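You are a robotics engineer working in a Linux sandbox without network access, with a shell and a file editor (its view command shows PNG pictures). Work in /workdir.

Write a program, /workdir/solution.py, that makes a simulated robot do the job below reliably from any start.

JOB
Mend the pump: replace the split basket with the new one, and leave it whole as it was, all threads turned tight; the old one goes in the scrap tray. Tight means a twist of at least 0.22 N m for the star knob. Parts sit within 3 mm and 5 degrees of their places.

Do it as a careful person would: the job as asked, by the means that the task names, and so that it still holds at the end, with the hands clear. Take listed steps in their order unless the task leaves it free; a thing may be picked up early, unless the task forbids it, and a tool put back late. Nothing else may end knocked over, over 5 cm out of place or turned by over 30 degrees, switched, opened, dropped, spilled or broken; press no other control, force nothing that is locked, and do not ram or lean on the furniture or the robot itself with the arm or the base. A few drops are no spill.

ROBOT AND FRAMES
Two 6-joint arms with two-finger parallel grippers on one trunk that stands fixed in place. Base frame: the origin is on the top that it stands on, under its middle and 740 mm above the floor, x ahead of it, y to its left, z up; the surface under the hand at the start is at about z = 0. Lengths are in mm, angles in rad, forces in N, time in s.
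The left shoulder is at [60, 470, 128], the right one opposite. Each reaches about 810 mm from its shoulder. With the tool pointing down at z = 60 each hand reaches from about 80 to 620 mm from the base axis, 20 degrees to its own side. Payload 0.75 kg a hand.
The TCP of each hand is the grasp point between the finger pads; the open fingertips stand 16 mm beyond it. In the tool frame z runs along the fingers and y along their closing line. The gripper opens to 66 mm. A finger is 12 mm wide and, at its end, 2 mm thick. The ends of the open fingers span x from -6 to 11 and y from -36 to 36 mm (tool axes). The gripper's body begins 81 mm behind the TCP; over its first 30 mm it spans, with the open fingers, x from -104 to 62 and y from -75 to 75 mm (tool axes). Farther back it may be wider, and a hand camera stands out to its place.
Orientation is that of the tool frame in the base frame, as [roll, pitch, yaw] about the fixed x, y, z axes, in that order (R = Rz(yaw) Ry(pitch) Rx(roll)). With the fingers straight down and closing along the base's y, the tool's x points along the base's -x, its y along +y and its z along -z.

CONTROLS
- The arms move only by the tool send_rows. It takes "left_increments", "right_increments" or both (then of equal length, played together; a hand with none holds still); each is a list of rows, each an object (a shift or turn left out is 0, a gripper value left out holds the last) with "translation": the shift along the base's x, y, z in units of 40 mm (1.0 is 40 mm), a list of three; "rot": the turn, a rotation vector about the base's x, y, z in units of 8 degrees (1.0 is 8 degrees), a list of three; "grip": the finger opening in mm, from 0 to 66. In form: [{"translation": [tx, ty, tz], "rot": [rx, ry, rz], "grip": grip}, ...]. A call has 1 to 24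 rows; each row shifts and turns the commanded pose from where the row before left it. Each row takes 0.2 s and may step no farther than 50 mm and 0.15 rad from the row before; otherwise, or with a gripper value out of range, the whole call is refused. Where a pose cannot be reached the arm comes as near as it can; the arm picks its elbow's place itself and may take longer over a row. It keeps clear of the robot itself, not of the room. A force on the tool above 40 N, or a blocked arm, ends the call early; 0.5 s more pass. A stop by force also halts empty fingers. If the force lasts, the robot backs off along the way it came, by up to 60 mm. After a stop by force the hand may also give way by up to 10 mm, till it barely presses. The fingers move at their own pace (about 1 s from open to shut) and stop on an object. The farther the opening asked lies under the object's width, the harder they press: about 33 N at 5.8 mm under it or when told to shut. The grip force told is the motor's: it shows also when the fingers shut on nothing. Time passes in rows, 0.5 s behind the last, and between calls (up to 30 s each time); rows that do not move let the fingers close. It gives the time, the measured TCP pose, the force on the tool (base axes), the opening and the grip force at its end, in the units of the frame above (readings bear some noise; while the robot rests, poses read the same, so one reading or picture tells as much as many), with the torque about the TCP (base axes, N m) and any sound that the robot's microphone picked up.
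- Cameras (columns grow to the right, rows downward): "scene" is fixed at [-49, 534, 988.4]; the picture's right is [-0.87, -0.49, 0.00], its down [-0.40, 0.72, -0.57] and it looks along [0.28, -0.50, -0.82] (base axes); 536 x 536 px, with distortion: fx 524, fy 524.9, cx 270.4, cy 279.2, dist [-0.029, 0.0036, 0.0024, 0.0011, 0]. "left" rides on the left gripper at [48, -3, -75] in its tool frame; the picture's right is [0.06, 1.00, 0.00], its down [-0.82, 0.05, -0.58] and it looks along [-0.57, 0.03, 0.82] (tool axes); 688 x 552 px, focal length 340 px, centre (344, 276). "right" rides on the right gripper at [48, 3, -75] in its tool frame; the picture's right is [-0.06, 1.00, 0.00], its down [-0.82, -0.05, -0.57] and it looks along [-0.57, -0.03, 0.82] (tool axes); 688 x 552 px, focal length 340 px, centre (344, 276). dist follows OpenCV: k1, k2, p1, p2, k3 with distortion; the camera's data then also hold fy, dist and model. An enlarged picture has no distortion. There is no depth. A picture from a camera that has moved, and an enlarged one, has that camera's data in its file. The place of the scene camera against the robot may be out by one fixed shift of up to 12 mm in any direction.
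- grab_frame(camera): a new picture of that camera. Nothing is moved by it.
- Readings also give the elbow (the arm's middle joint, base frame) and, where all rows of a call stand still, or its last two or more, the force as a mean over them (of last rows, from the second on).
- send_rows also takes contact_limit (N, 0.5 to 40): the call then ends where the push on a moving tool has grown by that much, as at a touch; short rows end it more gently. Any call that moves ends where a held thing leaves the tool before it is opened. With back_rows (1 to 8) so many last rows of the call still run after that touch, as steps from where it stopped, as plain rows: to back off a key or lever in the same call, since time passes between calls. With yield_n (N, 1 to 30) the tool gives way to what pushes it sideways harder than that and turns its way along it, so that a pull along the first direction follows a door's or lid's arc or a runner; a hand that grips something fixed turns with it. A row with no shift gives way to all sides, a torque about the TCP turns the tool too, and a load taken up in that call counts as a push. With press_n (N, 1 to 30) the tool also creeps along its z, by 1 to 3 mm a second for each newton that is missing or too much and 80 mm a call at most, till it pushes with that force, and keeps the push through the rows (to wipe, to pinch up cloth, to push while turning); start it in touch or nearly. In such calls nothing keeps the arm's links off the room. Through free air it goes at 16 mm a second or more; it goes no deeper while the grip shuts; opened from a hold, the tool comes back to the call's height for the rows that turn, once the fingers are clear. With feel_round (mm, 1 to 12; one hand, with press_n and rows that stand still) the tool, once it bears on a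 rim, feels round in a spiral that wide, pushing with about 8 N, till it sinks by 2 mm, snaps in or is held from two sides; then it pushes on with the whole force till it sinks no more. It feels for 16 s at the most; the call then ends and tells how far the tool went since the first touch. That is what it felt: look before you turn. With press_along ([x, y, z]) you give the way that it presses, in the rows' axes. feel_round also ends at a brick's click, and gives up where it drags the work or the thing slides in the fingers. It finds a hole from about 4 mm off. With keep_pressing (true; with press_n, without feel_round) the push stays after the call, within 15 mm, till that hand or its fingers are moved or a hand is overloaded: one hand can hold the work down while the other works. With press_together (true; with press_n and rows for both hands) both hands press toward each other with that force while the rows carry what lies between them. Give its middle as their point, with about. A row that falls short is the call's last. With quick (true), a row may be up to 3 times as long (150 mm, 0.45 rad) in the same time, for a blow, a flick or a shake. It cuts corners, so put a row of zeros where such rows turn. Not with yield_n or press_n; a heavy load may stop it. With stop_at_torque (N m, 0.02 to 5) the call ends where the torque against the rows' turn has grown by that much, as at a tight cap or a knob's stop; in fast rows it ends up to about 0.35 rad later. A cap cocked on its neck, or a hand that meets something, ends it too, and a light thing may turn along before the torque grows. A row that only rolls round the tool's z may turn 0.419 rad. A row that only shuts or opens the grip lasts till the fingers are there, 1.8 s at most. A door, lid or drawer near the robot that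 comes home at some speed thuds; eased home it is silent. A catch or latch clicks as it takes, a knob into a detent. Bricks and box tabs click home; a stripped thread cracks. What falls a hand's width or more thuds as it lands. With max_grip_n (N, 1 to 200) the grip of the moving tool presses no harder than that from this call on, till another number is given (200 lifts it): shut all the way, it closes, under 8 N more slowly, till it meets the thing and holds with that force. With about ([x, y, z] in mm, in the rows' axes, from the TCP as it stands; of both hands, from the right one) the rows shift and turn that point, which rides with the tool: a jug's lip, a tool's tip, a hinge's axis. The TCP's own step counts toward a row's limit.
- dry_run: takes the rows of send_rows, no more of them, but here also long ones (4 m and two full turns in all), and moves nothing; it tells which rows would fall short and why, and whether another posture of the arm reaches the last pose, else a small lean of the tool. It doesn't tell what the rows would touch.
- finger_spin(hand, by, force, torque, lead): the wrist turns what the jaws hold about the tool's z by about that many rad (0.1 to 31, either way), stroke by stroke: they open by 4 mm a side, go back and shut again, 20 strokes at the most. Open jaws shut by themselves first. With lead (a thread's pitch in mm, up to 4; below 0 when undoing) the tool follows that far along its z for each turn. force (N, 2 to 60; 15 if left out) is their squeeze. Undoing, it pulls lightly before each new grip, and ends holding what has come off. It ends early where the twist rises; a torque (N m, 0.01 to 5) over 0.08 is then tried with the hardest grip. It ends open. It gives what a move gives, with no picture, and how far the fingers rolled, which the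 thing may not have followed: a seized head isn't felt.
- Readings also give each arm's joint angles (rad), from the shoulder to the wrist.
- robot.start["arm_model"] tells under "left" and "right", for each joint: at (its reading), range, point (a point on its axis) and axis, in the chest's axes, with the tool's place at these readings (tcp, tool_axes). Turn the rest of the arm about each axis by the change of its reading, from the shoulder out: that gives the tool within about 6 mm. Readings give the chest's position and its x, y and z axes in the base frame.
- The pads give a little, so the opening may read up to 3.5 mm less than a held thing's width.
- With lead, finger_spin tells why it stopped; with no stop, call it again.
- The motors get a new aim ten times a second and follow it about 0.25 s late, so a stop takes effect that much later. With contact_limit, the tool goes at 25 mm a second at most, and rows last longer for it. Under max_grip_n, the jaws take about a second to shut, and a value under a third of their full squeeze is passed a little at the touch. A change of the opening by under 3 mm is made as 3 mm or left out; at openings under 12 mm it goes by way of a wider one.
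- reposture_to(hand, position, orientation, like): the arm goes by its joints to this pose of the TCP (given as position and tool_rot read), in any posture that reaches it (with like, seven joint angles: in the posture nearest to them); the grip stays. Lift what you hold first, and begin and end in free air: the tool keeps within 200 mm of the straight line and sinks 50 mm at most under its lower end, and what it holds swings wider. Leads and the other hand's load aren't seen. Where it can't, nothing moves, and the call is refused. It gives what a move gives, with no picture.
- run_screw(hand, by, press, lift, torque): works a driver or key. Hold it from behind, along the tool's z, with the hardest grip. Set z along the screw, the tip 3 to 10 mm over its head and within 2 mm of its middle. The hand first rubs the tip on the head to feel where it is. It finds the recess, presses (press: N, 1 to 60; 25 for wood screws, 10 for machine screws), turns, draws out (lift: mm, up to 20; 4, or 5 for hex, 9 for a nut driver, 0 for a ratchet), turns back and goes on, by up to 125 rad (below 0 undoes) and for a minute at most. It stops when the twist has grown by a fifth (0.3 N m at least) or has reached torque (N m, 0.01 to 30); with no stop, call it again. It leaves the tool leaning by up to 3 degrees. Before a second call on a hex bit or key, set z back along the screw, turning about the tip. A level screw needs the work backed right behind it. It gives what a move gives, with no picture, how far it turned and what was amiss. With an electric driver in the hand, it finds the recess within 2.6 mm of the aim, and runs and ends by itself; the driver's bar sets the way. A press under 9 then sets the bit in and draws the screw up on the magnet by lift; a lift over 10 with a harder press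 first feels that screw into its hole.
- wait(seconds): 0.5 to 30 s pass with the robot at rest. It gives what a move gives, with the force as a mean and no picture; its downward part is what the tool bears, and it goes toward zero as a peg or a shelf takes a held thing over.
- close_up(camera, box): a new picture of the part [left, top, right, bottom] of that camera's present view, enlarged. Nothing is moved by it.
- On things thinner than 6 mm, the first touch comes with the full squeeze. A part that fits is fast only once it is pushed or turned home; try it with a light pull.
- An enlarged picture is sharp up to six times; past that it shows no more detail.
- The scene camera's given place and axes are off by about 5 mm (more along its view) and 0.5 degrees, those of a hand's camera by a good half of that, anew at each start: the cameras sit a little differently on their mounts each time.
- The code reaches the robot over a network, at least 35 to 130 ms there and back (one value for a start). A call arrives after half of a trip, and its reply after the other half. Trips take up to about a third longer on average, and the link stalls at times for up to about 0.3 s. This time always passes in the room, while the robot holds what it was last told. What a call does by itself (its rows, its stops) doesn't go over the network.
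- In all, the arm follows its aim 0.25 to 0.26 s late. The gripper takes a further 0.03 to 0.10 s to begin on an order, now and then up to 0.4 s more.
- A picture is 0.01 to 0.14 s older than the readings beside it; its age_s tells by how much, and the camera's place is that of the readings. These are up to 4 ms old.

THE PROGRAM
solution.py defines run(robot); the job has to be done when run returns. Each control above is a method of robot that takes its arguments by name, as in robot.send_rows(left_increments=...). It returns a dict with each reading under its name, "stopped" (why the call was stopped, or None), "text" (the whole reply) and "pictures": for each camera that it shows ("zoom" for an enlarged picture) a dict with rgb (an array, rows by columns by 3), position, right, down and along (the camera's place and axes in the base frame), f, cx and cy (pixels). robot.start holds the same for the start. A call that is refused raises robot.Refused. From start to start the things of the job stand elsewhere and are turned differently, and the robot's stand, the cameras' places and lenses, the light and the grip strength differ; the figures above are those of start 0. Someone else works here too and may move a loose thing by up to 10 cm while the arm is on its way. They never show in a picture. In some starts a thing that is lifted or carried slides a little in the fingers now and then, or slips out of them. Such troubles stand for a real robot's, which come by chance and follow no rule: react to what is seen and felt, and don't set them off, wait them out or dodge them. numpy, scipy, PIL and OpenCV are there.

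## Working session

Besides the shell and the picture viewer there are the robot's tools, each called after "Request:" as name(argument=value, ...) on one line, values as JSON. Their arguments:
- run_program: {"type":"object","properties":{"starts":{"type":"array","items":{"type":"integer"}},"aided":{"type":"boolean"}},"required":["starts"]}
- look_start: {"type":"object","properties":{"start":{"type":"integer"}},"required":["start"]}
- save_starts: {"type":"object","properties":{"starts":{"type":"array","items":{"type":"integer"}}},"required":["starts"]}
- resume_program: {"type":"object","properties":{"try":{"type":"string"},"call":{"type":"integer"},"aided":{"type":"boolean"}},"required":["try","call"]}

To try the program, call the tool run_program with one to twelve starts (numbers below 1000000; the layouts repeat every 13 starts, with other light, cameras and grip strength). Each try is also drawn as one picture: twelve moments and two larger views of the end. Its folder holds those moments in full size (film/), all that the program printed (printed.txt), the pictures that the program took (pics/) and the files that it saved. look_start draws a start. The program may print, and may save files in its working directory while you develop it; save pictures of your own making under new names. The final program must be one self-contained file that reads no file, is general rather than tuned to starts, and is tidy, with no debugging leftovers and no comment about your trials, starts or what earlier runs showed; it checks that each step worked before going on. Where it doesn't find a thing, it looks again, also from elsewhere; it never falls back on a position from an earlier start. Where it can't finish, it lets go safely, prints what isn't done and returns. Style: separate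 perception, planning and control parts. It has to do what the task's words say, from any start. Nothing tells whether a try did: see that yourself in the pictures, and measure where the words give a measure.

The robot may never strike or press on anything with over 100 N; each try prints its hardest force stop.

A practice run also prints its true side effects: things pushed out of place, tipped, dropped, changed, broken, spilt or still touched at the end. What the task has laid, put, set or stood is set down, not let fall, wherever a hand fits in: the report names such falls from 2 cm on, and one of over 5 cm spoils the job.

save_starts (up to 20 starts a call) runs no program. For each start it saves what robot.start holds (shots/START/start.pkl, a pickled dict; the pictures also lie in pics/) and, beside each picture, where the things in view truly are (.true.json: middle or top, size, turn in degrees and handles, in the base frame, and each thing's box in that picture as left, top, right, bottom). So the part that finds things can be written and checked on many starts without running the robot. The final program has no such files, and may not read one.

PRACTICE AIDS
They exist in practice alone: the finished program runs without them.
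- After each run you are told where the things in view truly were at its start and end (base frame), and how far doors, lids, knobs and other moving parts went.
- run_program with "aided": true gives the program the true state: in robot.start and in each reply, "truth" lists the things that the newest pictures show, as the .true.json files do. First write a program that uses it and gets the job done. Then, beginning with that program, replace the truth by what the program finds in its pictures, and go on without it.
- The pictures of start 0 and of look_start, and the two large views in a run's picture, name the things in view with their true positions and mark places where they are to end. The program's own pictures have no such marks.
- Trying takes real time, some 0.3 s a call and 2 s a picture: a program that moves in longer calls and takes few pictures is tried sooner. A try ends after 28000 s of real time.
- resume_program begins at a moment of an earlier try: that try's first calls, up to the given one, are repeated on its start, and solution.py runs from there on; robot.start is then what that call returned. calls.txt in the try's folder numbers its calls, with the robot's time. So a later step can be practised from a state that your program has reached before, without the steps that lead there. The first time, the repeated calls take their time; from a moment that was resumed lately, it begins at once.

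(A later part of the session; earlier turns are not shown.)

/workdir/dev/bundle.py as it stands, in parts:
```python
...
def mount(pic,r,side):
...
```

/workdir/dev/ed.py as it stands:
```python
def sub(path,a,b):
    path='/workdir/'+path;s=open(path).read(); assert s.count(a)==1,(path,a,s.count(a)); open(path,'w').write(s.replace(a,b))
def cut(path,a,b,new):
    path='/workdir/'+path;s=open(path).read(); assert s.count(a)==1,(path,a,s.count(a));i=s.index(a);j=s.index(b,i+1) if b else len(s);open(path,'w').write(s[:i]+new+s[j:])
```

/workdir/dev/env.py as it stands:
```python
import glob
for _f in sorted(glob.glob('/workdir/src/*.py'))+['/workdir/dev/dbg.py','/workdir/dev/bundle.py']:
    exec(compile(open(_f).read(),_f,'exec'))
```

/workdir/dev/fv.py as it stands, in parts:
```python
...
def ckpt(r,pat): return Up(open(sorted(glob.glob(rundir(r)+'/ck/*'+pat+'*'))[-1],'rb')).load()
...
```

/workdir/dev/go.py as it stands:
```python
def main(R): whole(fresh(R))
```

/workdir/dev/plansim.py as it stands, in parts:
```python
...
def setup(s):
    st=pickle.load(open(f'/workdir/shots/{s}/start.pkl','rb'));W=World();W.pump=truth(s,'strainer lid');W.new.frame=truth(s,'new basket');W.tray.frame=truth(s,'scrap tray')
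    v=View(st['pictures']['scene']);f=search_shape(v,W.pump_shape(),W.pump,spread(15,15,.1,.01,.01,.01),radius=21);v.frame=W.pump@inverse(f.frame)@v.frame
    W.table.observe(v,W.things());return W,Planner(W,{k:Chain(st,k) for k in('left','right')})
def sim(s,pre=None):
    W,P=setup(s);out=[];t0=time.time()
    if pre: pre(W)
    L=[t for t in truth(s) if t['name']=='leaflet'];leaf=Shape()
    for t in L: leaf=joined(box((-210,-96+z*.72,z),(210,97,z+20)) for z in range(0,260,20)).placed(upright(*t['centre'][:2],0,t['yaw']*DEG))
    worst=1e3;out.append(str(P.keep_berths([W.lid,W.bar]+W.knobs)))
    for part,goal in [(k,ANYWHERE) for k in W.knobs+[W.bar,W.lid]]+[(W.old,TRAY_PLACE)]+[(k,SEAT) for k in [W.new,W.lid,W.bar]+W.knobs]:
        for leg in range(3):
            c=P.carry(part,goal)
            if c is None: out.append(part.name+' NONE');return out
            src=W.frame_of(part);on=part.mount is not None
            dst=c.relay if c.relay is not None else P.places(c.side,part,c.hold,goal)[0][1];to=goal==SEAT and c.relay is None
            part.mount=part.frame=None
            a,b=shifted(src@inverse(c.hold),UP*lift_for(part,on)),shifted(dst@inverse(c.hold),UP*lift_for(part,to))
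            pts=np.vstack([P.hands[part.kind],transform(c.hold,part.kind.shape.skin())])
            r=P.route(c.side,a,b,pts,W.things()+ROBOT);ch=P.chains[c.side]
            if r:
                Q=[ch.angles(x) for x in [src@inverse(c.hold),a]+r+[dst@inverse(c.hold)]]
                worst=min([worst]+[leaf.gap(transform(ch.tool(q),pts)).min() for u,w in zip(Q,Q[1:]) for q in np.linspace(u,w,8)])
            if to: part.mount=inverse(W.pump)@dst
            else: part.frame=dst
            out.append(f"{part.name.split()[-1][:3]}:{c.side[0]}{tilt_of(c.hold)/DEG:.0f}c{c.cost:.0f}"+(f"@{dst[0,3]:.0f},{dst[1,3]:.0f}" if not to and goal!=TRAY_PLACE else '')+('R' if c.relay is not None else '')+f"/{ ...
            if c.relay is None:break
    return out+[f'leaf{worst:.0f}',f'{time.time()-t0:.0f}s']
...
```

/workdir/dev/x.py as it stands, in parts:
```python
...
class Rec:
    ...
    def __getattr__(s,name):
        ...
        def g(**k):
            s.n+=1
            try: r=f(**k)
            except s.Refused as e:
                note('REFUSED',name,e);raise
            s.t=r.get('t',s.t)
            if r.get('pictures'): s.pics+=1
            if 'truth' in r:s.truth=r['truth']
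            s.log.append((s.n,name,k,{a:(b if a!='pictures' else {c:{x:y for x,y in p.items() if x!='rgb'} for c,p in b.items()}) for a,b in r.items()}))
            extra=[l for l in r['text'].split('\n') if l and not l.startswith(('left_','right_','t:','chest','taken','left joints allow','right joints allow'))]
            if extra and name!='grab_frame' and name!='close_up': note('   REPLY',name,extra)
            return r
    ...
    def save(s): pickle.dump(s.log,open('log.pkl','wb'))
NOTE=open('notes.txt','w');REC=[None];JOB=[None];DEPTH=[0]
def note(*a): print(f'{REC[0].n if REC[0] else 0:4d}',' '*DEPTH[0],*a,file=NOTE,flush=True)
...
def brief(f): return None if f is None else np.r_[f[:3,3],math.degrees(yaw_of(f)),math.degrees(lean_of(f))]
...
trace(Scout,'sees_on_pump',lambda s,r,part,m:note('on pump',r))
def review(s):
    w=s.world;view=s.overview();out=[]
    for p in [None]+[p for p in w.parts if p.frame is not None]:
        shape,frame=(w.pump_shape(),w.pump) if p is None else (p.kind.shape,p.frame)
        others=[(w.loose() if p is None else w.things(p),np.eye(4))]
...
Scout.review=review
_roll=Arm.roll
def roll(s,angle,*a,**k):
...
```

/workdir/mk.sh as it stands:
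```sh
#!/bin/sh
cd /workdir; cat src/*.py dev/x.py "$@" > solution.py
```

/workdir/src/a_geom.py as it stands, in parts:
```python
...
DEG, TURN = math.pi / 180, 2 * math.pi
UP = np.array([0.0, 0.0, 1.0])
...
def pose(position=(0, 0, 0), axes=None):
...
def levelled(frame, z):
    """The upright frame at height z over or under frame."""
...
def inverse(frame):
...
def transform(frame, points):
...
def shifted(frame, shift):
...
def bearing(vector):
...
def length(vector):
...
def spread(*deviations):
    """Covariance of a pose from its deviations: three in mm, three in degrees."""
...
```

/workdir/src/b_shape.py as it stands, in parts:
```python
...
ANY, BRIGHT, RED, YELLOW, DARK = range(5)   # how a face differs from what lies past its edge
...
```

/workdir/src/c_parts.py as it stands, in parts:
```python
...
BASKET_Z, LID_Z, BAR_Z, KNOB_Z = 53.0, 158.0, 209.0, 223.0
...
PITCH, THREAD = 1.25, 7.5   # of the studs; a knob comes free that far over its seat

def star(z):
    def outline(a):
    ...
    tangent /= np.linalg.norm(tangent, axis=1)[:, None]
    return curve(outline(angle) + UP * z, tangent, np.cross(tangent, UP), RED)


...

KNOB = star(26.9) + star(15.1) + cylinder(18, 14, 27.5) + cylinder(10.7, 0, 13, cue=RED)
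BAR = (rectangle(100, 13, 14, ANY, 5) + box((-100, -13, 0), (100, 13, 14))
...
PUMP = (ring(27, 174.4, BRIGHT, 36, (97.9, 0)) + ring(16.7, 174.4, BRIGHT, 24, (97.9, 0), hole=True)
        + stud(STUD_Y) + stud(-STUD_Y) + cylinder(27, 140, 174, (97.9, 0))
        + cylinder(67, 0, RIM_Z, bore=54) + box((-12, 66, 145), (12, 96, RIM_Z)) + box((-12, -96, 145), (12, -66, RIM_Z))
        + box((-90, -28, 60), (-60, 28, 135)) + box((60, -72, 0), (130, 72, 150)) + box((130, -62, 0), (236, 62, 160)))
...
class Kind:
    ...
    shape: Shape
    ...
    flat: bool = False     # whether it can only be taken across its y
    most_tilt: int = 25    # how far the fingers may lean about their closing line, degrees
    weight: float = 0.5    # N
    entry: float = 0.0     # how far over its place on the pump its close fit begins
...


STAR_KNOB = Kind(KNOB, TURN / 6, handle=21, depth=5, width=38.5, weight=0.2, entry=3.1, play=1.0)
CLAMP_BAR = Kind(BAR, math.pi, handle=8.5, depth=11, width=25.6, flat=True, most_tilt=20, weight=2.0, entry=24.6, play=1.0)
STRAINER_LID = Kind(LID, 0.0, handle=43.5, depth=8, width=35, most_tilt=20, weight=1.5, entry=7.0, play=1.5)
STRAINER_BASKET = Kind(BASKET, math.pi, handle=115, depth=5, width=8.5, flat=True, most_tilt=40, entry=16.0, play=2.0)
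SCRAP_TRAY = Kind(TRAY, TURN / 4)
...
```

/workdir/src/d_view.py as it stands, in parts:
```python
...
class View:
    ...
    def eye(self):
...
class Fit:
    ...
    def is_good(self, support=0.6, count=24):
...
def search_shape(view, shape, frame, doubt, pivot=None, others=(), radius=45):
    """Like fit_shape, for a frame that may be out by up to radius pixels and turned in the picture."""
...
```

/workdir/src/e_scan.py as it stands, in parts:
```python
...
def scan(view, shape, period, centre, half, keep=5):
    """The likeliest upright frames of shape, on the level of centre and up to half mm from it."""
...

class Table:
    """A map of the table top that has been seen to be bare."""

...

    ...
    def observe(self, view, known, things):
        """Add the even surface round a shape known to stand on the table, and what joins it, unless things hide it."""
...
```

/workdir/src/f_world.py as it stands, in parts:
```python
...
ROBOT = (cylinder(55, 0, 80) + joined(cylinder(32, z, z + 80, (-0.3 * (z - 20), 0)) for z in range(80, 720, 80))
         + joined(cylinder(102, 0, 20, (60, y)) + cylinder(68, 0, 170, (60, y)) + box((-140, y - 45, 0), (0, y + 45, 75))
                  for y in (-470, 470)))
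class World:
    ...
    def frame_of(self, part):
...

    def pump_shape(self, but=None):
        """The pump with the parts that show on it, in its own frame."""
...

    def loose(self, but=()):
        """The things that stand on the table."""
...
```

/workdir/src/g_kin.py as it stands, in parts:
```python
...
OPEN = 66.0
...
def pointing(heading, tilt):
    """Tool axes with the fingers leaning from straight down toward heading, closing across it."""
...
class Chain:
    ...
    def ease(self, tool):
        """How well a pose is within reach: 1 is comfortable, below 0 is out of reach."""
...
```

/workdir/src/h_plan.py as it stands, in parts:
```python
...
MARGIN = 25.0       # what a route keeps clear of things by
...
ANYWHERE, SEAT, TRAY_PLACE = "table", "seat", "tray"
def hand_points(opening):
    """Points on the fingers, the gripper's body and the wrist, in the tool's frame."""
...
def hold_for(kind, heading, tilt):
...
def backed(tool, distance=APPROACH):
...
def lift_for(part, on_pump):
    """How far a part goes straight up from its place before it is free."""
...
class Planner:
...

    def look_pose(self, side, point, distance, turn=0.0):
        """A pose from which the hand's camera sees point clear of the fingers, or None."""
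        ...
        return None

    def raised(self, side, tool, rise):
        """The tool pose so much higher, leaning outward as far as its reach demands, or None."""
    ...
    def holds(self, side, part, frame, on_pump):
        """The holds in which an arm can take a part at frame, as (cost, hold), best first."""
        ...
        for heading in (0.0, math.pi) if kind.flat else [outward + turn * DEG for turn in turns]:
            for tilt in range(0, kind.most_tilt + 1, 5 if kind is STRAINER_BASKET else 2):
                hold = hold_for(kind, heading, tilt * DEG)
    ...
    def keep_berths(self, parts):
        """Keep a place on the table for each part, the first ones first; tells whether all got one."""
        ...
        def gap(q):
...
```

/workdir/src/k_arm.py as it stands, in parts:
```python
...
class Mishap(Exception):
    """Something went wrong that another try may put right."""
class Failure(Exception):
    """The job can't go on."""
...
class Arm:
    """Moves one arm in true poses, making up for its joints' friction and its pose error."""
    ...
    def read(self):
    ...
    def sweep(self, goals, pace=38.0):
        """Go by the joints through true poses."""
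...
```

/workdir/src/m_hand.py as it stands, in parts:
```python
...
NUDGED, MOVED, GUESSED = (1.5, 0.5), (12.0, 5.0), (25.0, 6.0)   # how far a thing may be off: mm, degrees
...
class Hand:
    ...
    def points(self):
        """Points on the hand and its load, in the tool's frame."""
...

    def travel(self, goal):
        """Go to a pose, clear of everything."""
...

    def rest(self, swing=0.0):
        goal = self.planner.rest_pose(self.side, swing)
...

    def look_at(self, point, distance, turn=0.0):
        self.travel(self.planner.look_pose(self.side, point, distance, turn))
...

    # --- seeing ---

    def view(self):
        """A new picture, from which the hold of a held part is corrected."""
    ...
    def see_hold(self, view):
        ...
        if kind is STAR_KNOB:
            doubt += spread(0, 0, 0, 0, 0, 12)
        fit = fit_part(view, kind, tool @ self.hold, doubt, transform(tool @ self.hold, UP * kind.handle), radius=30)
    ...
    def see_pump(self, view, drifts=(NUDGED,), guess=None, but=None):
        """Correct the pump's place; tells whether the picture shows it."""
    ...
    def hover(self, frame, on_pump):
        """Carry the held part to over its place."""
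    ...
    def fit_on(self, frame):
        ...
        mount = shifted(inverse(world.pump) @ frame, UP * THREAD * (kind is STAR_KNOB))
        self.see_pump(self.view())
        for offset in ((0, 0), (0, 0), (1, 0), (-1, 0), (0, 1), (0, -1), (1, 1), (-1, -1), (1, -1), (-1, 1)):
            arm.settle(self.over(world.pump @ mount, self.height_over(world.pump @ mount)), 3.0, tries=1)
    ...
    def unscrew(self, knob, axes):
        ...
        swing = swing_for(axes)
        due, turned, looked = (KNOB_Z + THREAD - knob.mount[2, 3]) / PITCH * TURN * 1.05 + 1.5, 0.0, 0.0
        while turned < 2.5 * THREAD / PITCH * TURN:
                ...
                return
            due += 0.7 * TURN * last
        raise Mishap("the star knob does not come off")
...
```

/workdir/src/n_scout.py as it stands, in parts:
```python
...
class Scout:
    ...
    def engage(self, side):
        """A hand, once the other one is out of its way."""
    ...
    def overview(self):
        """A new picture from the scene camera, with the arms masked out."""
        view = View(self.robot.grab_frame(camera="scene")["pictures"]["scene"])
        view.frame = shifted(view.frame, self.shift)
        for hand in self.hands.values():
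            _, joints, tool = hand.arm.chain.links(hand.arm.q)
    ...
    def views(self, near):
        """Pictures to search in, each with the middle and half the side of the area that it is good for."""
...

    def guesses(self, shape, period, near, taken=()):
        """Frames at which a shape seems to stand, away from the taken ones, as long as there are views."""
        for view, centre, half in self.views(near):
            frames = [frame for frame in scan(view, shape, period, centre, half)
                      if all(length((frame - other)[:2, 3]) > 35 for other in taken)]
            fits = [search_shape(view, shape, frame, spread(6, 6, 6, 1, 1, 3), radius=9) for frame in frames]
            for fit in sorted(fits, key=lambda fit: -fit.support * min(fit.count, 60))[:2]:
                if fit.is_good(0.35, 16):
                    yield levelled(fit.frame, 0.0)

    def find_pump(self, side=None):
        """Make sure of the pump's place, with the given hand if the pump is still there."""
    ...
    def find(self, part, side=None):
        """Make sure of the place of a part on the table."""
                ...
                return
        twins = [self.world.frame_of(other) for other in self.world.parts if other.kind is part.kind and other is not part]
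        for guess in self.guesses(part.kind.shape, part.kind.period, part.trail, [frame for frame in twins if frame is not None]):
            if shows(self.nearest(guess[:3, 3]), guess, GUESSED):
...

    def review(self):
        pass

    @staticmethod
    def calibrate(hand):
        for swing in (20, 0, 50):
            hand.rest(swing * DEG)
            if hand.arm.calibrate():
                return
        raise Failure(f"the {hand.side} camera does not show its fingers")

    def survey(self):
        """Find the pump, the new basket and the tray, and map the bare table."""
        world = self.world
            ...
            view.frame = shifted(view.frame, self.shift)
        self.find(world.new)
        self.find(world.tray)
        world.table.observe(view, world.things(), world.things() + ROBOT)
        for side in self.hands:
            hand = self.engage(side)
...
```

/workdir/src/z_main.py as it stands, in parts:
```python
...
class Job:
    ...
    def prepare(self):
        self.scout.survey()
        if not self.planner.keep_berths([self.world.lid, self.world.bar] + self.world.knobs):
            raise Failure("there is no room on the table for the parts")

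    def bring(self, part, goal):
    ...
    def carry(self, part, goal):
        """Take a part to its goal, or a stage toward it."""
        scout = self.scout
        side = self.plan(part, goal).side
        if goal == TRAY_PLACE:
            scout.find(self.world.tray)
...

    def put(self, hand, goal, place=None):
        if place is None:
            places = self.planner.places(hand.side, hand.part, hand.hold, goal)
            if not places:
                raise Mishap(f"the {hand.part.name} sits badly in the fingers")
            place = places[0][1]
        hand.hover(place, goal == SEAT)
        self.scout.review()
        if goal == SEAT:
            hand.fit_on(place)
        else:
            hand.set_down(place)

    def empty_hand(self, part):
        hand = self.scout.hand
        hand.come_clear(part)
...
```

```bash
cd /workdir && python - <<'E'
import sys; sys.path.insert(0,'dev')
from ed import *
sub('src/c_parts.py','''def star(z):''','''def star(z, cue):''')
sub('src/c_parts.py','''np.cross(tangent, UP), RED)''','''np.cross(tangent, UP), cue)''')
sub('src/c_parts.py','star(26.9) + star(15.1)','star(26.9, ANY) + star(15.1, RED)')
sub('src/c_parts.py','''    most_tilt: int = 25    # how far the fingers may lean about their closing line, degrees
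''','')
sub('src/c_parts.py','flat=True, most_tilt=20, weight=2.0','flat=True, weight=2.0')
sub('src/c_parts.py','width=35, most_tilt=20,','width=35,')
sub('src/c_parts.py','flat=True, most_tilt=40,','flat=True,')
sub('src/h_plan.py','range(0, kind.most_tilt + 1, 5 if kind is STRAINER_BASKET else 2)','range(0, 41, 2 if kind is STAR_KNOB and on_pump else 4)')
cut('src/h_plan.py','    def look_pose(','    def raised(','''    def look_poses(self, side, point, distance):
        """Poses from which the hand's camera sees point clear of the fingers, from about that far if it can."""
        chain, things = self.chains[side], self.world.things()
        heading, obstacles, hand = bearing(point - chain.shoulder), things + ROBOT, hand_points(OPEN)
        for farther in (0, 50, 100, 160, -50):
            sight = np.array([48, 0, -75]) + (distance + farther) * np.array([-math.sin(15 * DEG), 0, math.cos(15 * DEG)])
            for tilt in range(0, 61, 5):
                axes = pointing(heading, tilt * DEG)
                tool = pose(point - axes @ sight, axes)
                if chain.ease(tool) > 0.6 and obstacles.gap(transform(tool, hand)).min() > MARGIN:
                    yield tool
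                    break

''')
cut('src/m_hand.py','    def look_at(','    # --- seeing ---','''    def look_at(self, point, distance):
        for goal in self.planner.look_poses(self.side, point, distance):
            if self.way_to(goal):
                self.travel(goal)
                return self.view()
        raise Mishap(f"the {self.side} hand can't get a look")

''')
cut('src/m_hand.py','    def travel(self, goal):','    def rest(','''    def way_to(self, goal):
        return self.planner.route(self.side, self.arm.tool, goal, self.points(), self.world.things() + ROBOT)

    def travel(self, goal):
        """Go to a pose, clear of everything."""
        route = self.way_to(goal)
        if not route:
            raise Mishap(f"the {self.side} hand has no clear way")
        self.arm.sweep(route)

''')
sub('src/m_hand.py','''            if self.way_to(goal):
                self.travel(goal)
                return self.view()''','''            route = self.way_to(goal)
            if route:
                self.arm.sweep(route)
                return self.view()''')
sub('src/m_hand.py','''            doubt += spread(0, 0, 0, 0, 0, 12)''','''            doubt += spread(0, 0, 0, 2, 2, 12)''')
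sub('src/m_hand.py','''        due, turned, looked = (KNOB_Z + THREAD - knob.mount[2, 3]) / PITCH * TURN * 1.05 + 1.5, 0.0, 0.0''','''        due, turned, looked = (KNOB_Z + THREAD - knob.mount[2, 3]) / PITCH * TURN / -axes[2, 2] + 0.8, 0.0, 0.0''')
sub('src/m_hand.py','due += 0.7 * TURN * last','due = max(due, turned + 1.5 * last)')
sub('dev/plansim.py','W.table.observe(v,W.things());','W.table.observe(v,W.things(),W.things()+ROBOT);')
sub('dev/plansim.py','{tilt_of(c.hold)/DEG:.0f}','{math.degrees(math.acos(min(1,-c.hold[2,2]))):.0f}')
E
(python dev/plansim.py 0 1 2 3 4 5 6 > /tmp/ps1.txt 2>&1 &  python dev/plansim.py 7 8 9 10 11 12 > /tmp/ps2.txt 2>&1; wait); cat /tmp/ps1.txt /tmp/ps2.txt
```

```text
0 True kno:r12c32@480,-520/2 kno:l0c10@-80,140/4 bar:l20c26@80,160/2 lid:r16c14@520,-380/2 bas:l28c25/2 bas:r20c25/2 lid:r16c14/2 bar:l16c30/2 kno:r12c32/2 kno:l0c11/4 leaf93 15s
1 True kno:l0c0@480,200/2 kno:l0c0@420,360/2 bar:l0c8@480,400/2 lid:l0c2@320,420/2 bas:l24c20/3 bas:r0c72@20,-140R/3 bas:l24c42/3 lid:l0c2/2 bar:l0c20/2 kno:l0c0/2 kno:l0c0/2 leaf1000 8s
2 False kno:r4c23@60,-140/3 kno:r14c48@120,-60/2 clamp bar NONE
3 True kno:r2c13@340,-480/2 kno:r0c0@420,-500/2 bar:r0c6@620,-380/2 lid:r8c7@440,-380/2 bas:l28c24/2 bas:r8c18/3 lid:r8c7/2 bar:r4c9/2 kno:r4c14/2 kno:r0c0/2 leaf74 11s
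4 True kno:r8c24@420,-520/2 kno:r0c0@520,-440/2 bar:r0c3@40,-180/3 lid:r4c7@580,-260/2 bas:l28c24/2 bas:r8c18/3 lid:r4c7/2 bar:r0c3/3 kno:r8c23/2 kno:r0c0/2 leaf84 9s
5 True kno:r6c21@420,-20/2 kno:r0c0@500,-560/2 bar:r0c6@580,-240/2 lid:r8c9@360,-520/3 bas:l24c18/2 bas:r12c18/2 lid:r8c9/2 bar:r4c7/2 kno:r8c22/2 kno:r0c0/2 leaf1000 10s
6 True kno:r14c36@560,-560/2 kno:r0c0@500,-500/2 bar:r0c13@120,80/2 lid:r16c14@620,-400/2 bas:l28c25/2 bas:r20c25/2 lid:r16c14/2 bar:r0c13/2 kno:r16c37/2 kno:r0c0/2 leaf1000 11s
7 True kno:l10c29@140,160/2 kno:r0c0@600,-420/2 bar:r0c1@580,-300/3 lid:r0c1@80,-200/3 bas:l36c43/2 bas:r0c16/3 lid:r0c1/3 bar:r0c1/3 kno:l12c32/2 kno:r0c0/2 leaf1000 11s
8 True kno:r18c47@460,-480/2 kno:r4c16@340,-480/2 bar:l16c27@100,100/2 lid:l20c21@-80,180/3 bas:l24c20/2 bas:r20c32/3 lid:l16c23/3 bar:l16c30/2 kno:r20c54/2 kno:r4c16/2 leaf81 14s
9 True kno:l0c2@280,560/2 kno:l0c3@280,440/2 bar:l0c5@40,220/3 lid:l0c2@420,500/2 bas:l0c3/2 bas:r32c53/3 lid:l0c2/3 bar:l0c6/3 kno:l0c5/2 kno:l0c9/2 leaf1000 9s
10 True kno:r2c12@460,-560/2 kno:r0c0@440,-380/3 bar:r0c2@40,-200/4 lid:r0c0@560,-420/2 bas:l36c36/2 bas:r0c10/3 lid:r0c0/2 bar:r0c2/4 kno:r4c13/2 kno:r0c0/3 leaf93 10s
11 True kno:l0c6@160,-40/3 kno:l0c0@420,400/2 bar:l0c5@380,280/2 lid:l0c4@340,500/2 bas:l12c63R/2 bas:r0c6/1 bas:l0c15/4 lid:l0c4/2 bar:l0c6/2 kno:l0c6/3 kno:l0c0/2 leaf1000 10s
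12 False kno:l0c13@520,160/2 kno:r28c77@540,-60/3 clamp bar NONE
```

```bash
cd /workdir && python - <<'E'
import sys; sys.path.insert(0,'dev')
from ed import *
sub('dev/plansim.py','def sim(s,pre=None):\n    W,P=setup(s);','def sim(s,pre=None,WP=None):\n    W,P=WP or setup(s);')
E
cat > /tmp/p1.py <<'E'
exec(open('/workdir/dev/plansim.py').read().split("if __name__")[0])
exec(open('/workdir/dev/fv.py').read().split("if __name__")[0].split('\n',1)[1])
n,job=ckpt('020_start2','end');w=job.world;P=job.planner
print(sim(2,None,(w,P)))
n,job=ckpt('020_start2','end');w=job.world;P=job.planner
fr=w.frame_of(w.bar)
H=P.holds('right',w.bar,fr,True);print([(round(c),round(math.degrees(math.acos(min(1,-h[2,2]))))) for c,h in H[:5]])
for t in range(16,41,4):
    tool=fr@inverse(hold_for(CLAMP_BAR,math.pi,t*DEG));c=P.chains['right']
    pts=transform(tool,P.hands[CLAMP_BAR]);body=pts[P.hands[CLAMP_BAR][:,2]<-30]
    print(t,[round(c.ease(x),2) for x in(tool,shifted(tool,UP*lift_for(w.bar,True)),backed(tool))],PUMP.gap(transform(inverse(w.pump),body)).min())
E
python /tmp/p1.py
```

```text
['True', 'kno:r6c19@60,-140/3', 'kno:r14c38@420,-280/3', 'bar:r24c33@200,40/3', 'lid:r20c19@420,-480/2', 'bas:r24c61R/2', 'bas:l0c3/1', 'bas:r20c31/3', 'lid:r20c23/2', 'bar:r24c36/3', 'kno:r8c20/3', 'kno:r16c42/3', 'leaf70', '13s']
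[(32, 24), (39, 28), (46, 32), (50, 36)]
16 [0.83, 0.17, 0.27] 36.46658228584985
20 [0.95, 0.29, 0.41] 30.41378920818615
24 [1.0, 0.43, 0.56] 24.366327256260032
28 [1.0, 0.57, 0.7] 18.615678222537895
32 [1.0, 0.71, 0.85] 13.589683518992397
36 [1.0, 0.86, 1.0] 10.436213698996715
40 [1.0, 1.0, 1.0] 8.681863863358444
```

```bash
cd /workdir && python - <<'E'
import sys; sys.path.insert(0,'dev')
from ed import *
cut('src/n_scout.py','    def guesses(self','    def find_pump(','''    def guesses(self, shape, period, near, taken=()):
        """Frames at which a shape seems to stand, away from the taken ones, as long as there are views."""
        for view, centre, half in self.views(near):
            for fit in candidates(view, shape, period, centre, half, taken)[:2]:
                if fit.is_good(0.35, 16):
                    yield levelled(fit.frame, 0.0)

''')
sub('src/e_scan.py','''class Table:''','''def candidates(view, shape, period, centre, half, taken=(), others=()):
    """Fits of an upright shape in an area, away from the taken frames, best first."""
    frames = [frame for frame in scan(view, shape, period, centre, half)
              if all(length((frame - other)[:2, 3]) > 35 for other in taken)]
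    fits = [search_shape(view, shape, frame, spread(6, 6, 6, 1, 1, 3), None, others, 9) for frame in frames]
    return sorted(fits, key=lambda fit: -fit.support * min(fit.count, 60))


def followed(view, shape, period, frame, taken, others):
    """Where a thing has been moved to; frame itself, unless the view clearly shows it gone and nearby."""
    fit = search_shape(view, shape, frame, spread(6, 6, 3, 0.3, 0.3, 2), None, others, 9)
    if fit.is_good(0.0, 28) and not fit.is_good(0.5):
        for fit in candidates(view, shape, period, frame[:3, 3], 130, taken, others)[:1]:
            if fit.is_good(0.65):
                return levelled(fit.frame, frame[2, 3])
    return frame


class Table:''')
sub('src/f_world.py','''    def pump_shape(self''','''    def twins(self, part):
        """The frames of the other parts that look like a part."""
        frames = [self.frame_of(other) for other in self.parts if other.kind is part.kind and other is not part]
        return [frame for frame in frames if frame is not None]

    def pump_shape(self''')
sub('src/n_scout.py','''        twins = [self.world.frame_of(other) for other in self.world.parts if other.kind is part.kind and other is not part]
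''','')
sub('src/n_scout.py','[frame for frame in twins if frame is not None]','self.world.twins(part)')
cut('src/n_scout.py','    def review(self):','    @staticmethod','''    def review(self):
        """Follow, from the scene camera, things that have been moved; tells whether there were any."""
        world, view = self.world, self.overview()
        before = [world.pump] + [part.frame for part in world.parts]
        world.pump = followed(view, world.pump_shape(), TURN, world.pump, (), [(world.loose(), np.eye(4))])
        for part in world.parts:
            if part.frame is not None:
                part.frame = followed(view, part.kind.shape, part.kind.period, part.frame, world.twins(part),
                                      [(world.things(part), np.eye(4))])
        return any(then is not now for then, now in zip(before, [world.pump] + [part.frame for part in world.parts]))

''')
cut('src/n_scout.py','''        world.table.observe(view, world.things(), world.things() + ROBOT)
        for side''',None,'''
    def map_table(self, swings):
        """Add what the cameras show of the bare table, with each arm swung in by these angles (degrees)."""
        world = self.world
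        for side in self.hands:
            hand = self.engage(side)
            for swing in swings:
                hand.rest(swing * DEG)
                for view in (self.overview(), hand.view())[swing == 0:]:
                    world.table.observe(view, world.things(), world.things() + ROBOT)
''')
sub('src/n_scout.py','''            view.frame = shifted(view.frame, self.shift)
        self.find(world.new)''','''        self.find(world.new)''')
sub('src/n_scout.py','"""Find the pump, the new basket and the tray, and map the bare table."""','"""Find the pump, the new basket and the tray."""')
sub('src/n_scout.py','(self.overview(), hand.view())[swing == 0:]','(self.overview(), hand.view())')
sub('src/z_main.py','''        if not self.planner.keep_berths([self.world.lid, self.world.bar] + self.world.knobs):
            raise Failure("there is no room on the table for the parts")
''','''        for swings in ((45, 0), (90, 20)):
            self.scout.map_table(swings)
            if self.planner.keep_berths([self.world.lid, self.world.bar] + self.world.knobs):
                return
        raise Failure("there is no room on the table for the parts")
''')
cut('src/z_main.py','    def put(self','        if goal == SEAT:\n            hand.fit_on','''    def put(self, hand, goal, place=None):
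        """Bring the held part to a place at its goal, planning anew where things have been moved meanwhile."""
        for _ in range(3):
            if place is None:
                places = self.planner.places(hand.side, hand.part, hand.hold, goal)
                if not places:
                    raise Mishap(f"the {hand.part.name} sits badly in the fingers")
                place = places[0][1]
            hand.hover(place, goal == SEAT)
            if not self.scout.review():
                break
            place = None
        else:
            raise Mishap("things don't stay where they are")
''')
sub('src/z_main.py','''        scout = self.scout
        side = self.plan''','''        scout = self.scout
        scout.review()
        side = self.plan''')
sub('src/m_hand.py','''        self.see_pump(self.view())
        for offset''','''        self.see_pump(self.view(), (NUDGED, MOVED))
        for offset''')
cut('dev/x.py','def review(s):','_roll=Arm.roll','''_followed=followed
def followed(view,shape,period,frame,taken,others):
    r=_followed(view,shape,period,frame,taken,others)
    if r is not frame: note('FOLLOWED',len(shape.edges),brief(frame),'->',brief(r),'pic',REC[0].pics)
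    return r
''')
sub('dev/x.py',"            s.log.append(","""            if 'truth' in r: watch(s,r)
            s.log.append(""")
sub('dev/x.py',"NOTE=open(","""def watch(s,r):
    T=r['truth'];T=T['things'] if isinstance(T,dict) else T;job=JOB[0]
    held=[h.part.name for h in job.hands.values() if h.part is not None] if job else []
    for t in T:
        if 'centre' not in t or t['name'] in held:continue
        old=s.known.setdefault(t['name'],[]);c=np.array(t['centre'])
        near=min(old,key=lambda o:length(o-c),default=None)
        if near is None or length(near-c)>6:
            if near is not None: note('WATCH',t['name'],near,'->',c,t['yaw'],t.get('tilt'))
            old.append(c)
NOTE=open(""")
E
./mk.sh dev/go.py; sed -n '/def survey/,$p' src/n_scout.py
```

```text
    def survey(self):
        """Find the pump, the new basket and the tray."""
        world = self.world
        for side in self.hands:
            self.calibrate(self.engage(side))
        self.find_pump()
        self.find_pump(max(self.hands, key=lambda side: side != self.nearest(world.pump[:3, 3])))
        for hand in self.hands.values():
            hand.rest()
        view = self.overview()
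        fit = search_shape(view, world.pump_shape(), world.pump, spread(20, 20, 0.1, 0.01, 0.01, 0.01), radius=24)
        if fit.is_good(0.4):
            self.shift = (world.pump - fit.frame)[:3, 3]
        self.find(world.new)
        self.find(world.tray)

    def map_table(self, swings):
        """Add what the cameras show of the bare table, with each arm swung in by these angles (degrees)."""
        world = self.world
        for side in self.hands:
            hand = self.engage(side)
            for swing in swings:
                hand.rest(swing * DEG)
                for view in (self.overview(), hand.view()):
                    world.table.observe(view, world.things(), world.things() + ROBOT)
```

Request:
run_program(starts=[21,15,24], aided=true)

```text
start 21: the program ran to its end; ended at 1166 s after 666 calls; force stops 0; side effects: pump knob on the floor; picture: runs/021_start21/film.png
truly, at the start (base frame, mm): pool pump middle [261.0, -70.0, 117.0], turned -90.0 degrees; new basket middle [76.0, -212.0, 64.0], turned 17.0 degrees; strainer lid middle [261.0, 3.0, 184.0], turned -90.0 degrees; clamp bar middle [261.0, 3.0, 216.0], turned 0.0 degrees; star knob middle [177.0, 3.0, 237.0], turned -90.0 degrees; star knob middle [345.0, 3.0, 237.0], turned -90.0 degrees; split basket middle [261.0, 3.0, 117.0], turned -90.0 degrees; scrap tray top [250.0, 235.0, 4.0], turned -90.0 degrees; leaflet middle [463.0, 339.0, 133.0], turned -87.0 degrees; garden sliding door middle [417.0, 813.0, 394.0], slid to 1250.0 (shut 0.0, open 1250.0); scrap tray middle [250.0, 235.0, 18.0], turned -90.0 degrees
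truly, at the end (base frame, mm): pool pump middle [262.0, -70.0, 117.0], turned -90.0 degrees; new basket middle [262.0, 3.0, 117.0], turned -90.0 degrees; strainer lid middle [262.0, 2.0, 184.0], turned -90.0 degrees; clamp bar middle [261.0, 2.0, 216.0], turned 0.0 degrees; star knob middle [-99.0, 134.0, 15.0], turned -45.0 degrees; star knob middle [-90.0, 726.0, -725.0], turned 101.0 degrees; split basket middle [249.0, 234.0, 68.0], turned -51.0 degrees; scrap tray top [250.0, 235.0, 4.0], turned -90.0 degrees; garden sliding door middle [417.0, 813.0, 394.0], slid to 1250.0 (shut 0.0, open 1250.0); leaflet middle [563.0, 359.0, 133.0], turned -105.0 degrees; scrap tray middle [250.0, 235.0, 18.0], turned -90.0 degrees
truly, parts that move: garden sliding door slides from 0 (shut) to 1250 (open) mm: 1250 at the start, 1250 to 1250 on the way, 1250 at the end
FAILED the star knob is nowhere to be seen
real 1317 steps left 2

start 15: the program ran to its end; ended at 891 s after 472 calls; force stops 0; side effects: none; picture: runs/021_start15/film.png
truly, at the start (base frame, mm): pool pump middle [328.0, -125.0, 117.0], turned -146.0 degrees; new basket middle [263.0, -365.0, 64.0], turned 88.0 degrees; strainer lid middle [388.0, -84.0, 184.0], turned -146.0 degrees; clamp bar middle [388.0, -84.0, 216.0], turned -56.0 degrees; star knob middle [341.0, -14.0, 237.0], turned -146.0 degrees; star knob middle [436.0, -153.0, 237.0], turned -146.0 degrees; split basket middle [388.0, -84.0, 117.0], turned -146.0 degrees; scrap tray top [400.0, 185.0, 4.0], turned -90.0 degrees; garden sliding door middle [567.0, 763.0, 394.0], slid to 1250.0 (shut 0.0, open 1250.0); leaflet middle [612.0, 310.0, 133.0], turned -92.0 degrees; scrap tray middle [400.0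, 185.0, 18.0], turned -90.0 degrees
truly, at the end (base frame, mm): pool pump middle [325.0, -123.0, 117.0], turned -144.0 degrees; new basket middle [217.0, -367.0, 46.0], turned 113.0 degrees; strainer lid middle [412.0, -482.0, 26.0], turned -165.0 degrees; clamp bar middle [472.0, -281.0, 7.0], turned -126.0 degrees; star knob middle [237.0, 53.0, 15.0], turned -23.0 degrees; star knob middle [152.0, -17.0, 15.0], turned -89.0 degrees; split basket middle [402.0, 185.0, 68.0], turned -40.0 degrees; scrap tray top [400.0, 185.0, 4.0], turned -90.0 degrees; garden sliding door middle [567.0, 763.0, 394.0], slid to 1250.0 (shut 0.0, open 1250.0); leaflet middle [612.0, 310.0, 133.0], turned -92.0 degrees
truly, parts that move: garden sliding door slides from 0 (shut) to 1250 (open) mm: 1250 at the start, 1250 to 1250 on the way, 1250 at the end
FAILED the new basket is nowhere to be seen
real 914 steps left 5

start 24: the program ran to its end; ended at 966 s after 523 calls; force stops 0; side effects: none; picture: runs/021_start24/film.png
truly, at the start (base frame, mm): pool pump middle [250.0, 153.0, 117.0], turned 135.0 degrees; new basket middle [-44.0, 135.0, 64.0], turned -27.0 degrees; strainer lid middle [302.0, 102.0, 184.0], turned 135.0 degrees; clamp bar middle [302.0, 102.0, 216.0], turned -135.0 degrees; star knob middle [361.0, 161.0, 237.0], turned 135.0 degrees; star knob middle [243.0, 42.0, 237.0], turned 135.0 degrees; split basket middle [302.0, 102.0, 117.0], turned 135.0 degrees; scrap tray top [0.0, -185.0, 4.0], turned 90.0 degrees
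truly, at the end (base frame, mm): pool pump middle [250.0, 155.0, 117.0], turned 136.0 degrees; new basket middle [304.0, 104.0, 117.0], turned -43.0 degrees; strainer lid middle [303.0, 105.0, 184.0], turned 136.0 degrees; clamp bar middle [303.0, 106.0, 216.0], turned -134.0 degrees; star knob middle [361.0, 165.0, 237.0], turned 162.0 degrees; star knob middle [245.0, 44.0, 237.0], turned -124.0 degrees; split basket middle [-3.0, -186.0, 68.0], turned -78.0 degrees
real 1182 steps left 0
```

```bash
cd /workdir; cat > ev.sh <<'E'
#!/bin/sh
grep -E "=====|!!|WATCH|FOLLOWED|REPLY|FAILED|TRACK|plan |seated|Traceback|Error" /workdir/runs/$1/notes.txt | grep -v "torque grew" | uniq | cut -c1-${2:-200}
E
chmod +x ev.sh; for r in 21 15 24; do echo "######## $r"; ./ev.sh 021_start$r 170 | awk '{k=$2$3$4$5$6$7; if(k!=p)print; p=k}'; done
```

```text
######## 21
   1    WATCH star knob [177.   3. 237.] -> [345.   3. 237.] -90.0 0
  34  ===== star knob table t 51.8 real 58
  35    plan left tilt 16 cost 43 None
  37    plan left tilt 18 cost 45 None
 149        WATCH star knob [345.   3. 237.] -> [345.   3. 244.] -81.0 0
 198      WATCH star knob [177.   3. 237.] -> [102.  95.  15.] -69.0 0
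 199  ===== star knob table t 370.8 real 435
 200    plan left tilt 2 cost 13 None
 231        WATCH star knob [177.   3. 237.] -> [177.   3. 244.] -96.0 0
 258      WATCH star knob [102.  95.  15.] -> [-99. 134.  15.] -45.0 0
 259  ===== clamp bar table t 500.3 real 580
 260    plan right tilt 20 cost 28 None
 290      WATCH clamp bar [261.   3. 216.] -> [ 485. -143.    7.] 38.0 0
 291  ===== strainer lid table t 556.0 real 638
 292    plan right tilt 20 cost 22 None
 319      WATCH strainer lid [261.   3. 184.] -> [ 424. -462.   26.] -155.0 0
 320  ===== split basket tray t 602.7 real 694
 321    plan left tilt 24 cost 20 None
 350      WATCH split basket [261.   3. 117.] -> [249. 234.  68.] -51.0 0
 353  ===== new basket seat t 655.7 real 741
 354    plan right tilt 20 cost 31 None
 361         WATCH new basket [  76. -212.   64.] -> [  38. -128.   64.] 12.0 0
 362       !! Mishap see_closely the new basket is not where it was
 364   # TRACK new basket
 371    plan right tilt 24 cost 29 None
 401      WATCH new basket [  38. -128.   64.] -> [262.   4. 117.] -90.0 0
 403   seated True [-2.   0.2 53.  -0.   0. ]
 403  ===== strainer lid seat t 743.0 real 821
 404    plan right tilt 20 cost 26 None
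 432   seated True [  0.3  -0.6 158.    0.    0. ]
 432  ===== clamp bar seat t 789.8 real 878
 433    plan right tilt 20 cost 28 None
 514   seated True [  1.   -1.2 209.   90.2   0. ]
 514  ===== star knob seat t 912.4 real 1054
 515    plan left tilt 20 cost 51 None
 584          REPLY send_rows ['heard: thud']
 585       WATCH star knob [-99. 134.  15.] -> [ -90.  726. -723.] 57.0 170
 585          REPLY send_rows ['heard: thud, thud']
 586       !! Mishap centre_on the star knob is not where it was
 588   # TRACK star knob
 608       WATCH leaflet [463. 339. 133.] -> [472. 341. 133.] -87.0 0
 627       WATCH leaflet [472. 341. 133.] -> [563. 359. 133.] -105.0 0
 663     !! Failure find the star knob is nowhere to be seen
 663  FAILED Failure('the star knob is nowhere to be seen')
######## 15
   1    WATCH star knob [341. -14. 237.] -> [ 436. -153.  237.] -146.0 0
  35  ===== star knob table t 57.3 real 62
  36    plan right tilt 6 cost 21 None
  68        WATCH star knob [ 436. -153.  237.] -> [ 436. -153.  244.] -160.0 0
  98      WATCH star knob [341. -14. 237.] -> [152. -17.  15.] -89.0 0
  99  ===== star knob table t 199.9 real 234
 100    plan right tilt 14 cost 39 None
 102    plan right tilt 16 cost 41 None
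 194        WATCH star knob [341. -14. 237.] -> [339. -13. 243.] -78.0 0
 229       !! Mishap centre_on the pump has shifted
 231   # TRACK star knob
 236    plan right tilt 16 cost 42 None
 246        WATCH star knob [339. -13. 243.] -> [333. -11. 248.] -76.0 18
 247       WATCH star knob [152. -17.  15.] -> [237.  53.  15.] -23.0 180
 247          REPLY send_rows ['heard: thud']
 249       !! Mishap stroke the fingers missed the star knob
 251   # TRACK star knob
 260  ===== clamp bar table t 508.7 real 554
 261    plan right tilt 24 cost 36 None
 287      WATCH clamp bar [388. -84. 216.] -> [ 472. -281.    7.] -126.0 0
 288  ===== strainer lid table t 555.7 real 599
 289    plan right tilt 20 cost 18 None
 318      WATCH strainer lid [388. -84. 184.] -> [ 412. -482.   26.] -165.0 0
 319  ===== split basket tray t 605.0 real 653
 320    plan right tilt 24 cost 54 [ 120.   80.    0. -150.    0.]
 350      WATCH split basket [388. -84. 117.] -> [111.  84.  64.] -151.0 0
 352    plan left tilt 0 cost 4 None
 383      WATCH split basket [388. -84. 117.] -> [402. 185.  68.] -40.0 0
 386  ===== new basket seat t 721.5 real 762
 387    plan right tilt 20 cost 31 None
 401          REPLY send_rows ['stopped in row 6 (right hand): the held thing left the tool; the commanded pose is now the measured one']
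 401       !! Mishap send stopped in row 6 (right hand): the held thing left the tool; the commanded pose is now the measured one
 406     WATCH new basket [ 263. -365.   64.] -> [ 217. -367.   46.] 113.0 82
 407   # TRACK new basket
 470     !! Failure find the new basket is nowhere to be seen
 470  FAILED Failure('the new basket is nowhere to be seen')
######## 24
   1    WATCH star knob [361. 161. 237.] -> [243.  42. 237.] 135.0 0
  36  ===== star knob table t 65.3 real 69
  37    plan left tilt 0 cost 8 None
  64        WATCH star knob [243.  42. 237.] -> [243.  42. 244.] 117.0 0
 103  ===== star knob table t 206.2 real 247
 104    plan left tilt 0 cost 0 None
 129        WATCH star knob [361. 161. 237.] -> [362. 164. 243.] 177.0 0
 158  ===== clamp bar table t 322.0 real 384
 159    plan left tilt 0 cost 8 None
 187      WATCH clamp bar [302. 102. 216.] -> [359. 520.   7.] 39.0 0
 188  ===== strainer lid table t 372.4 real 434
 189    plan left tilt 0 cost 4 None
 215      WATCH strainer lid [302. 102. 184.] -> [357. 322.  26.] -164.0 0
 216  ===== split basket tray t 417.4 real 480
 217    plan left tilt 12 cost 64 [280. -60.   0. 120.   0.]
 244      WATCH split basket [302. 102. 117.] -> [277. -58.  64.] 120.0 0
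 246    plan right tilt 0 cost 6 None
 275      WATCH split basket [277. -58.  64.] -> [  -3. -186.   68.] -78.0 0
 278  ===== new basket seat t 531.9 real 589
 279    plan left tilt 8 cost 14 None
 309      WATCH new basket [-44. 135.  64.] -> [304. 103. 117.] -43.0 0
 311   seated True [-1.8  0.2 53.   0.4  0. ]
 311  ===== strainer lid seat t 590.1 real 651
 312    plan left tilt 0 cost 5 None
 316    plan left tilt 0 cost 4 None
 341   seated True [  0.2  -0.4 158.    0.    0. ]
 341  ===== clamp bar seat t 635.6 real 710
 342    plan left tilt 0 cost 16 None
 373   seated True [  0.6  -1.6 209.   89.9   0. ]
 373  ===== star knob seat t 686.0 real 764
 374    plan left tilt 0 cost 7 None
 442   seated True [ -0.   83.9 223.   99.6   0. ]
 442  ===== star knob seat t 819.6 real 953
 443    plan left tilt 0 cost 0 None
 522   seated True [ -0.5 -84.5 223.   26.5   0. ]
```

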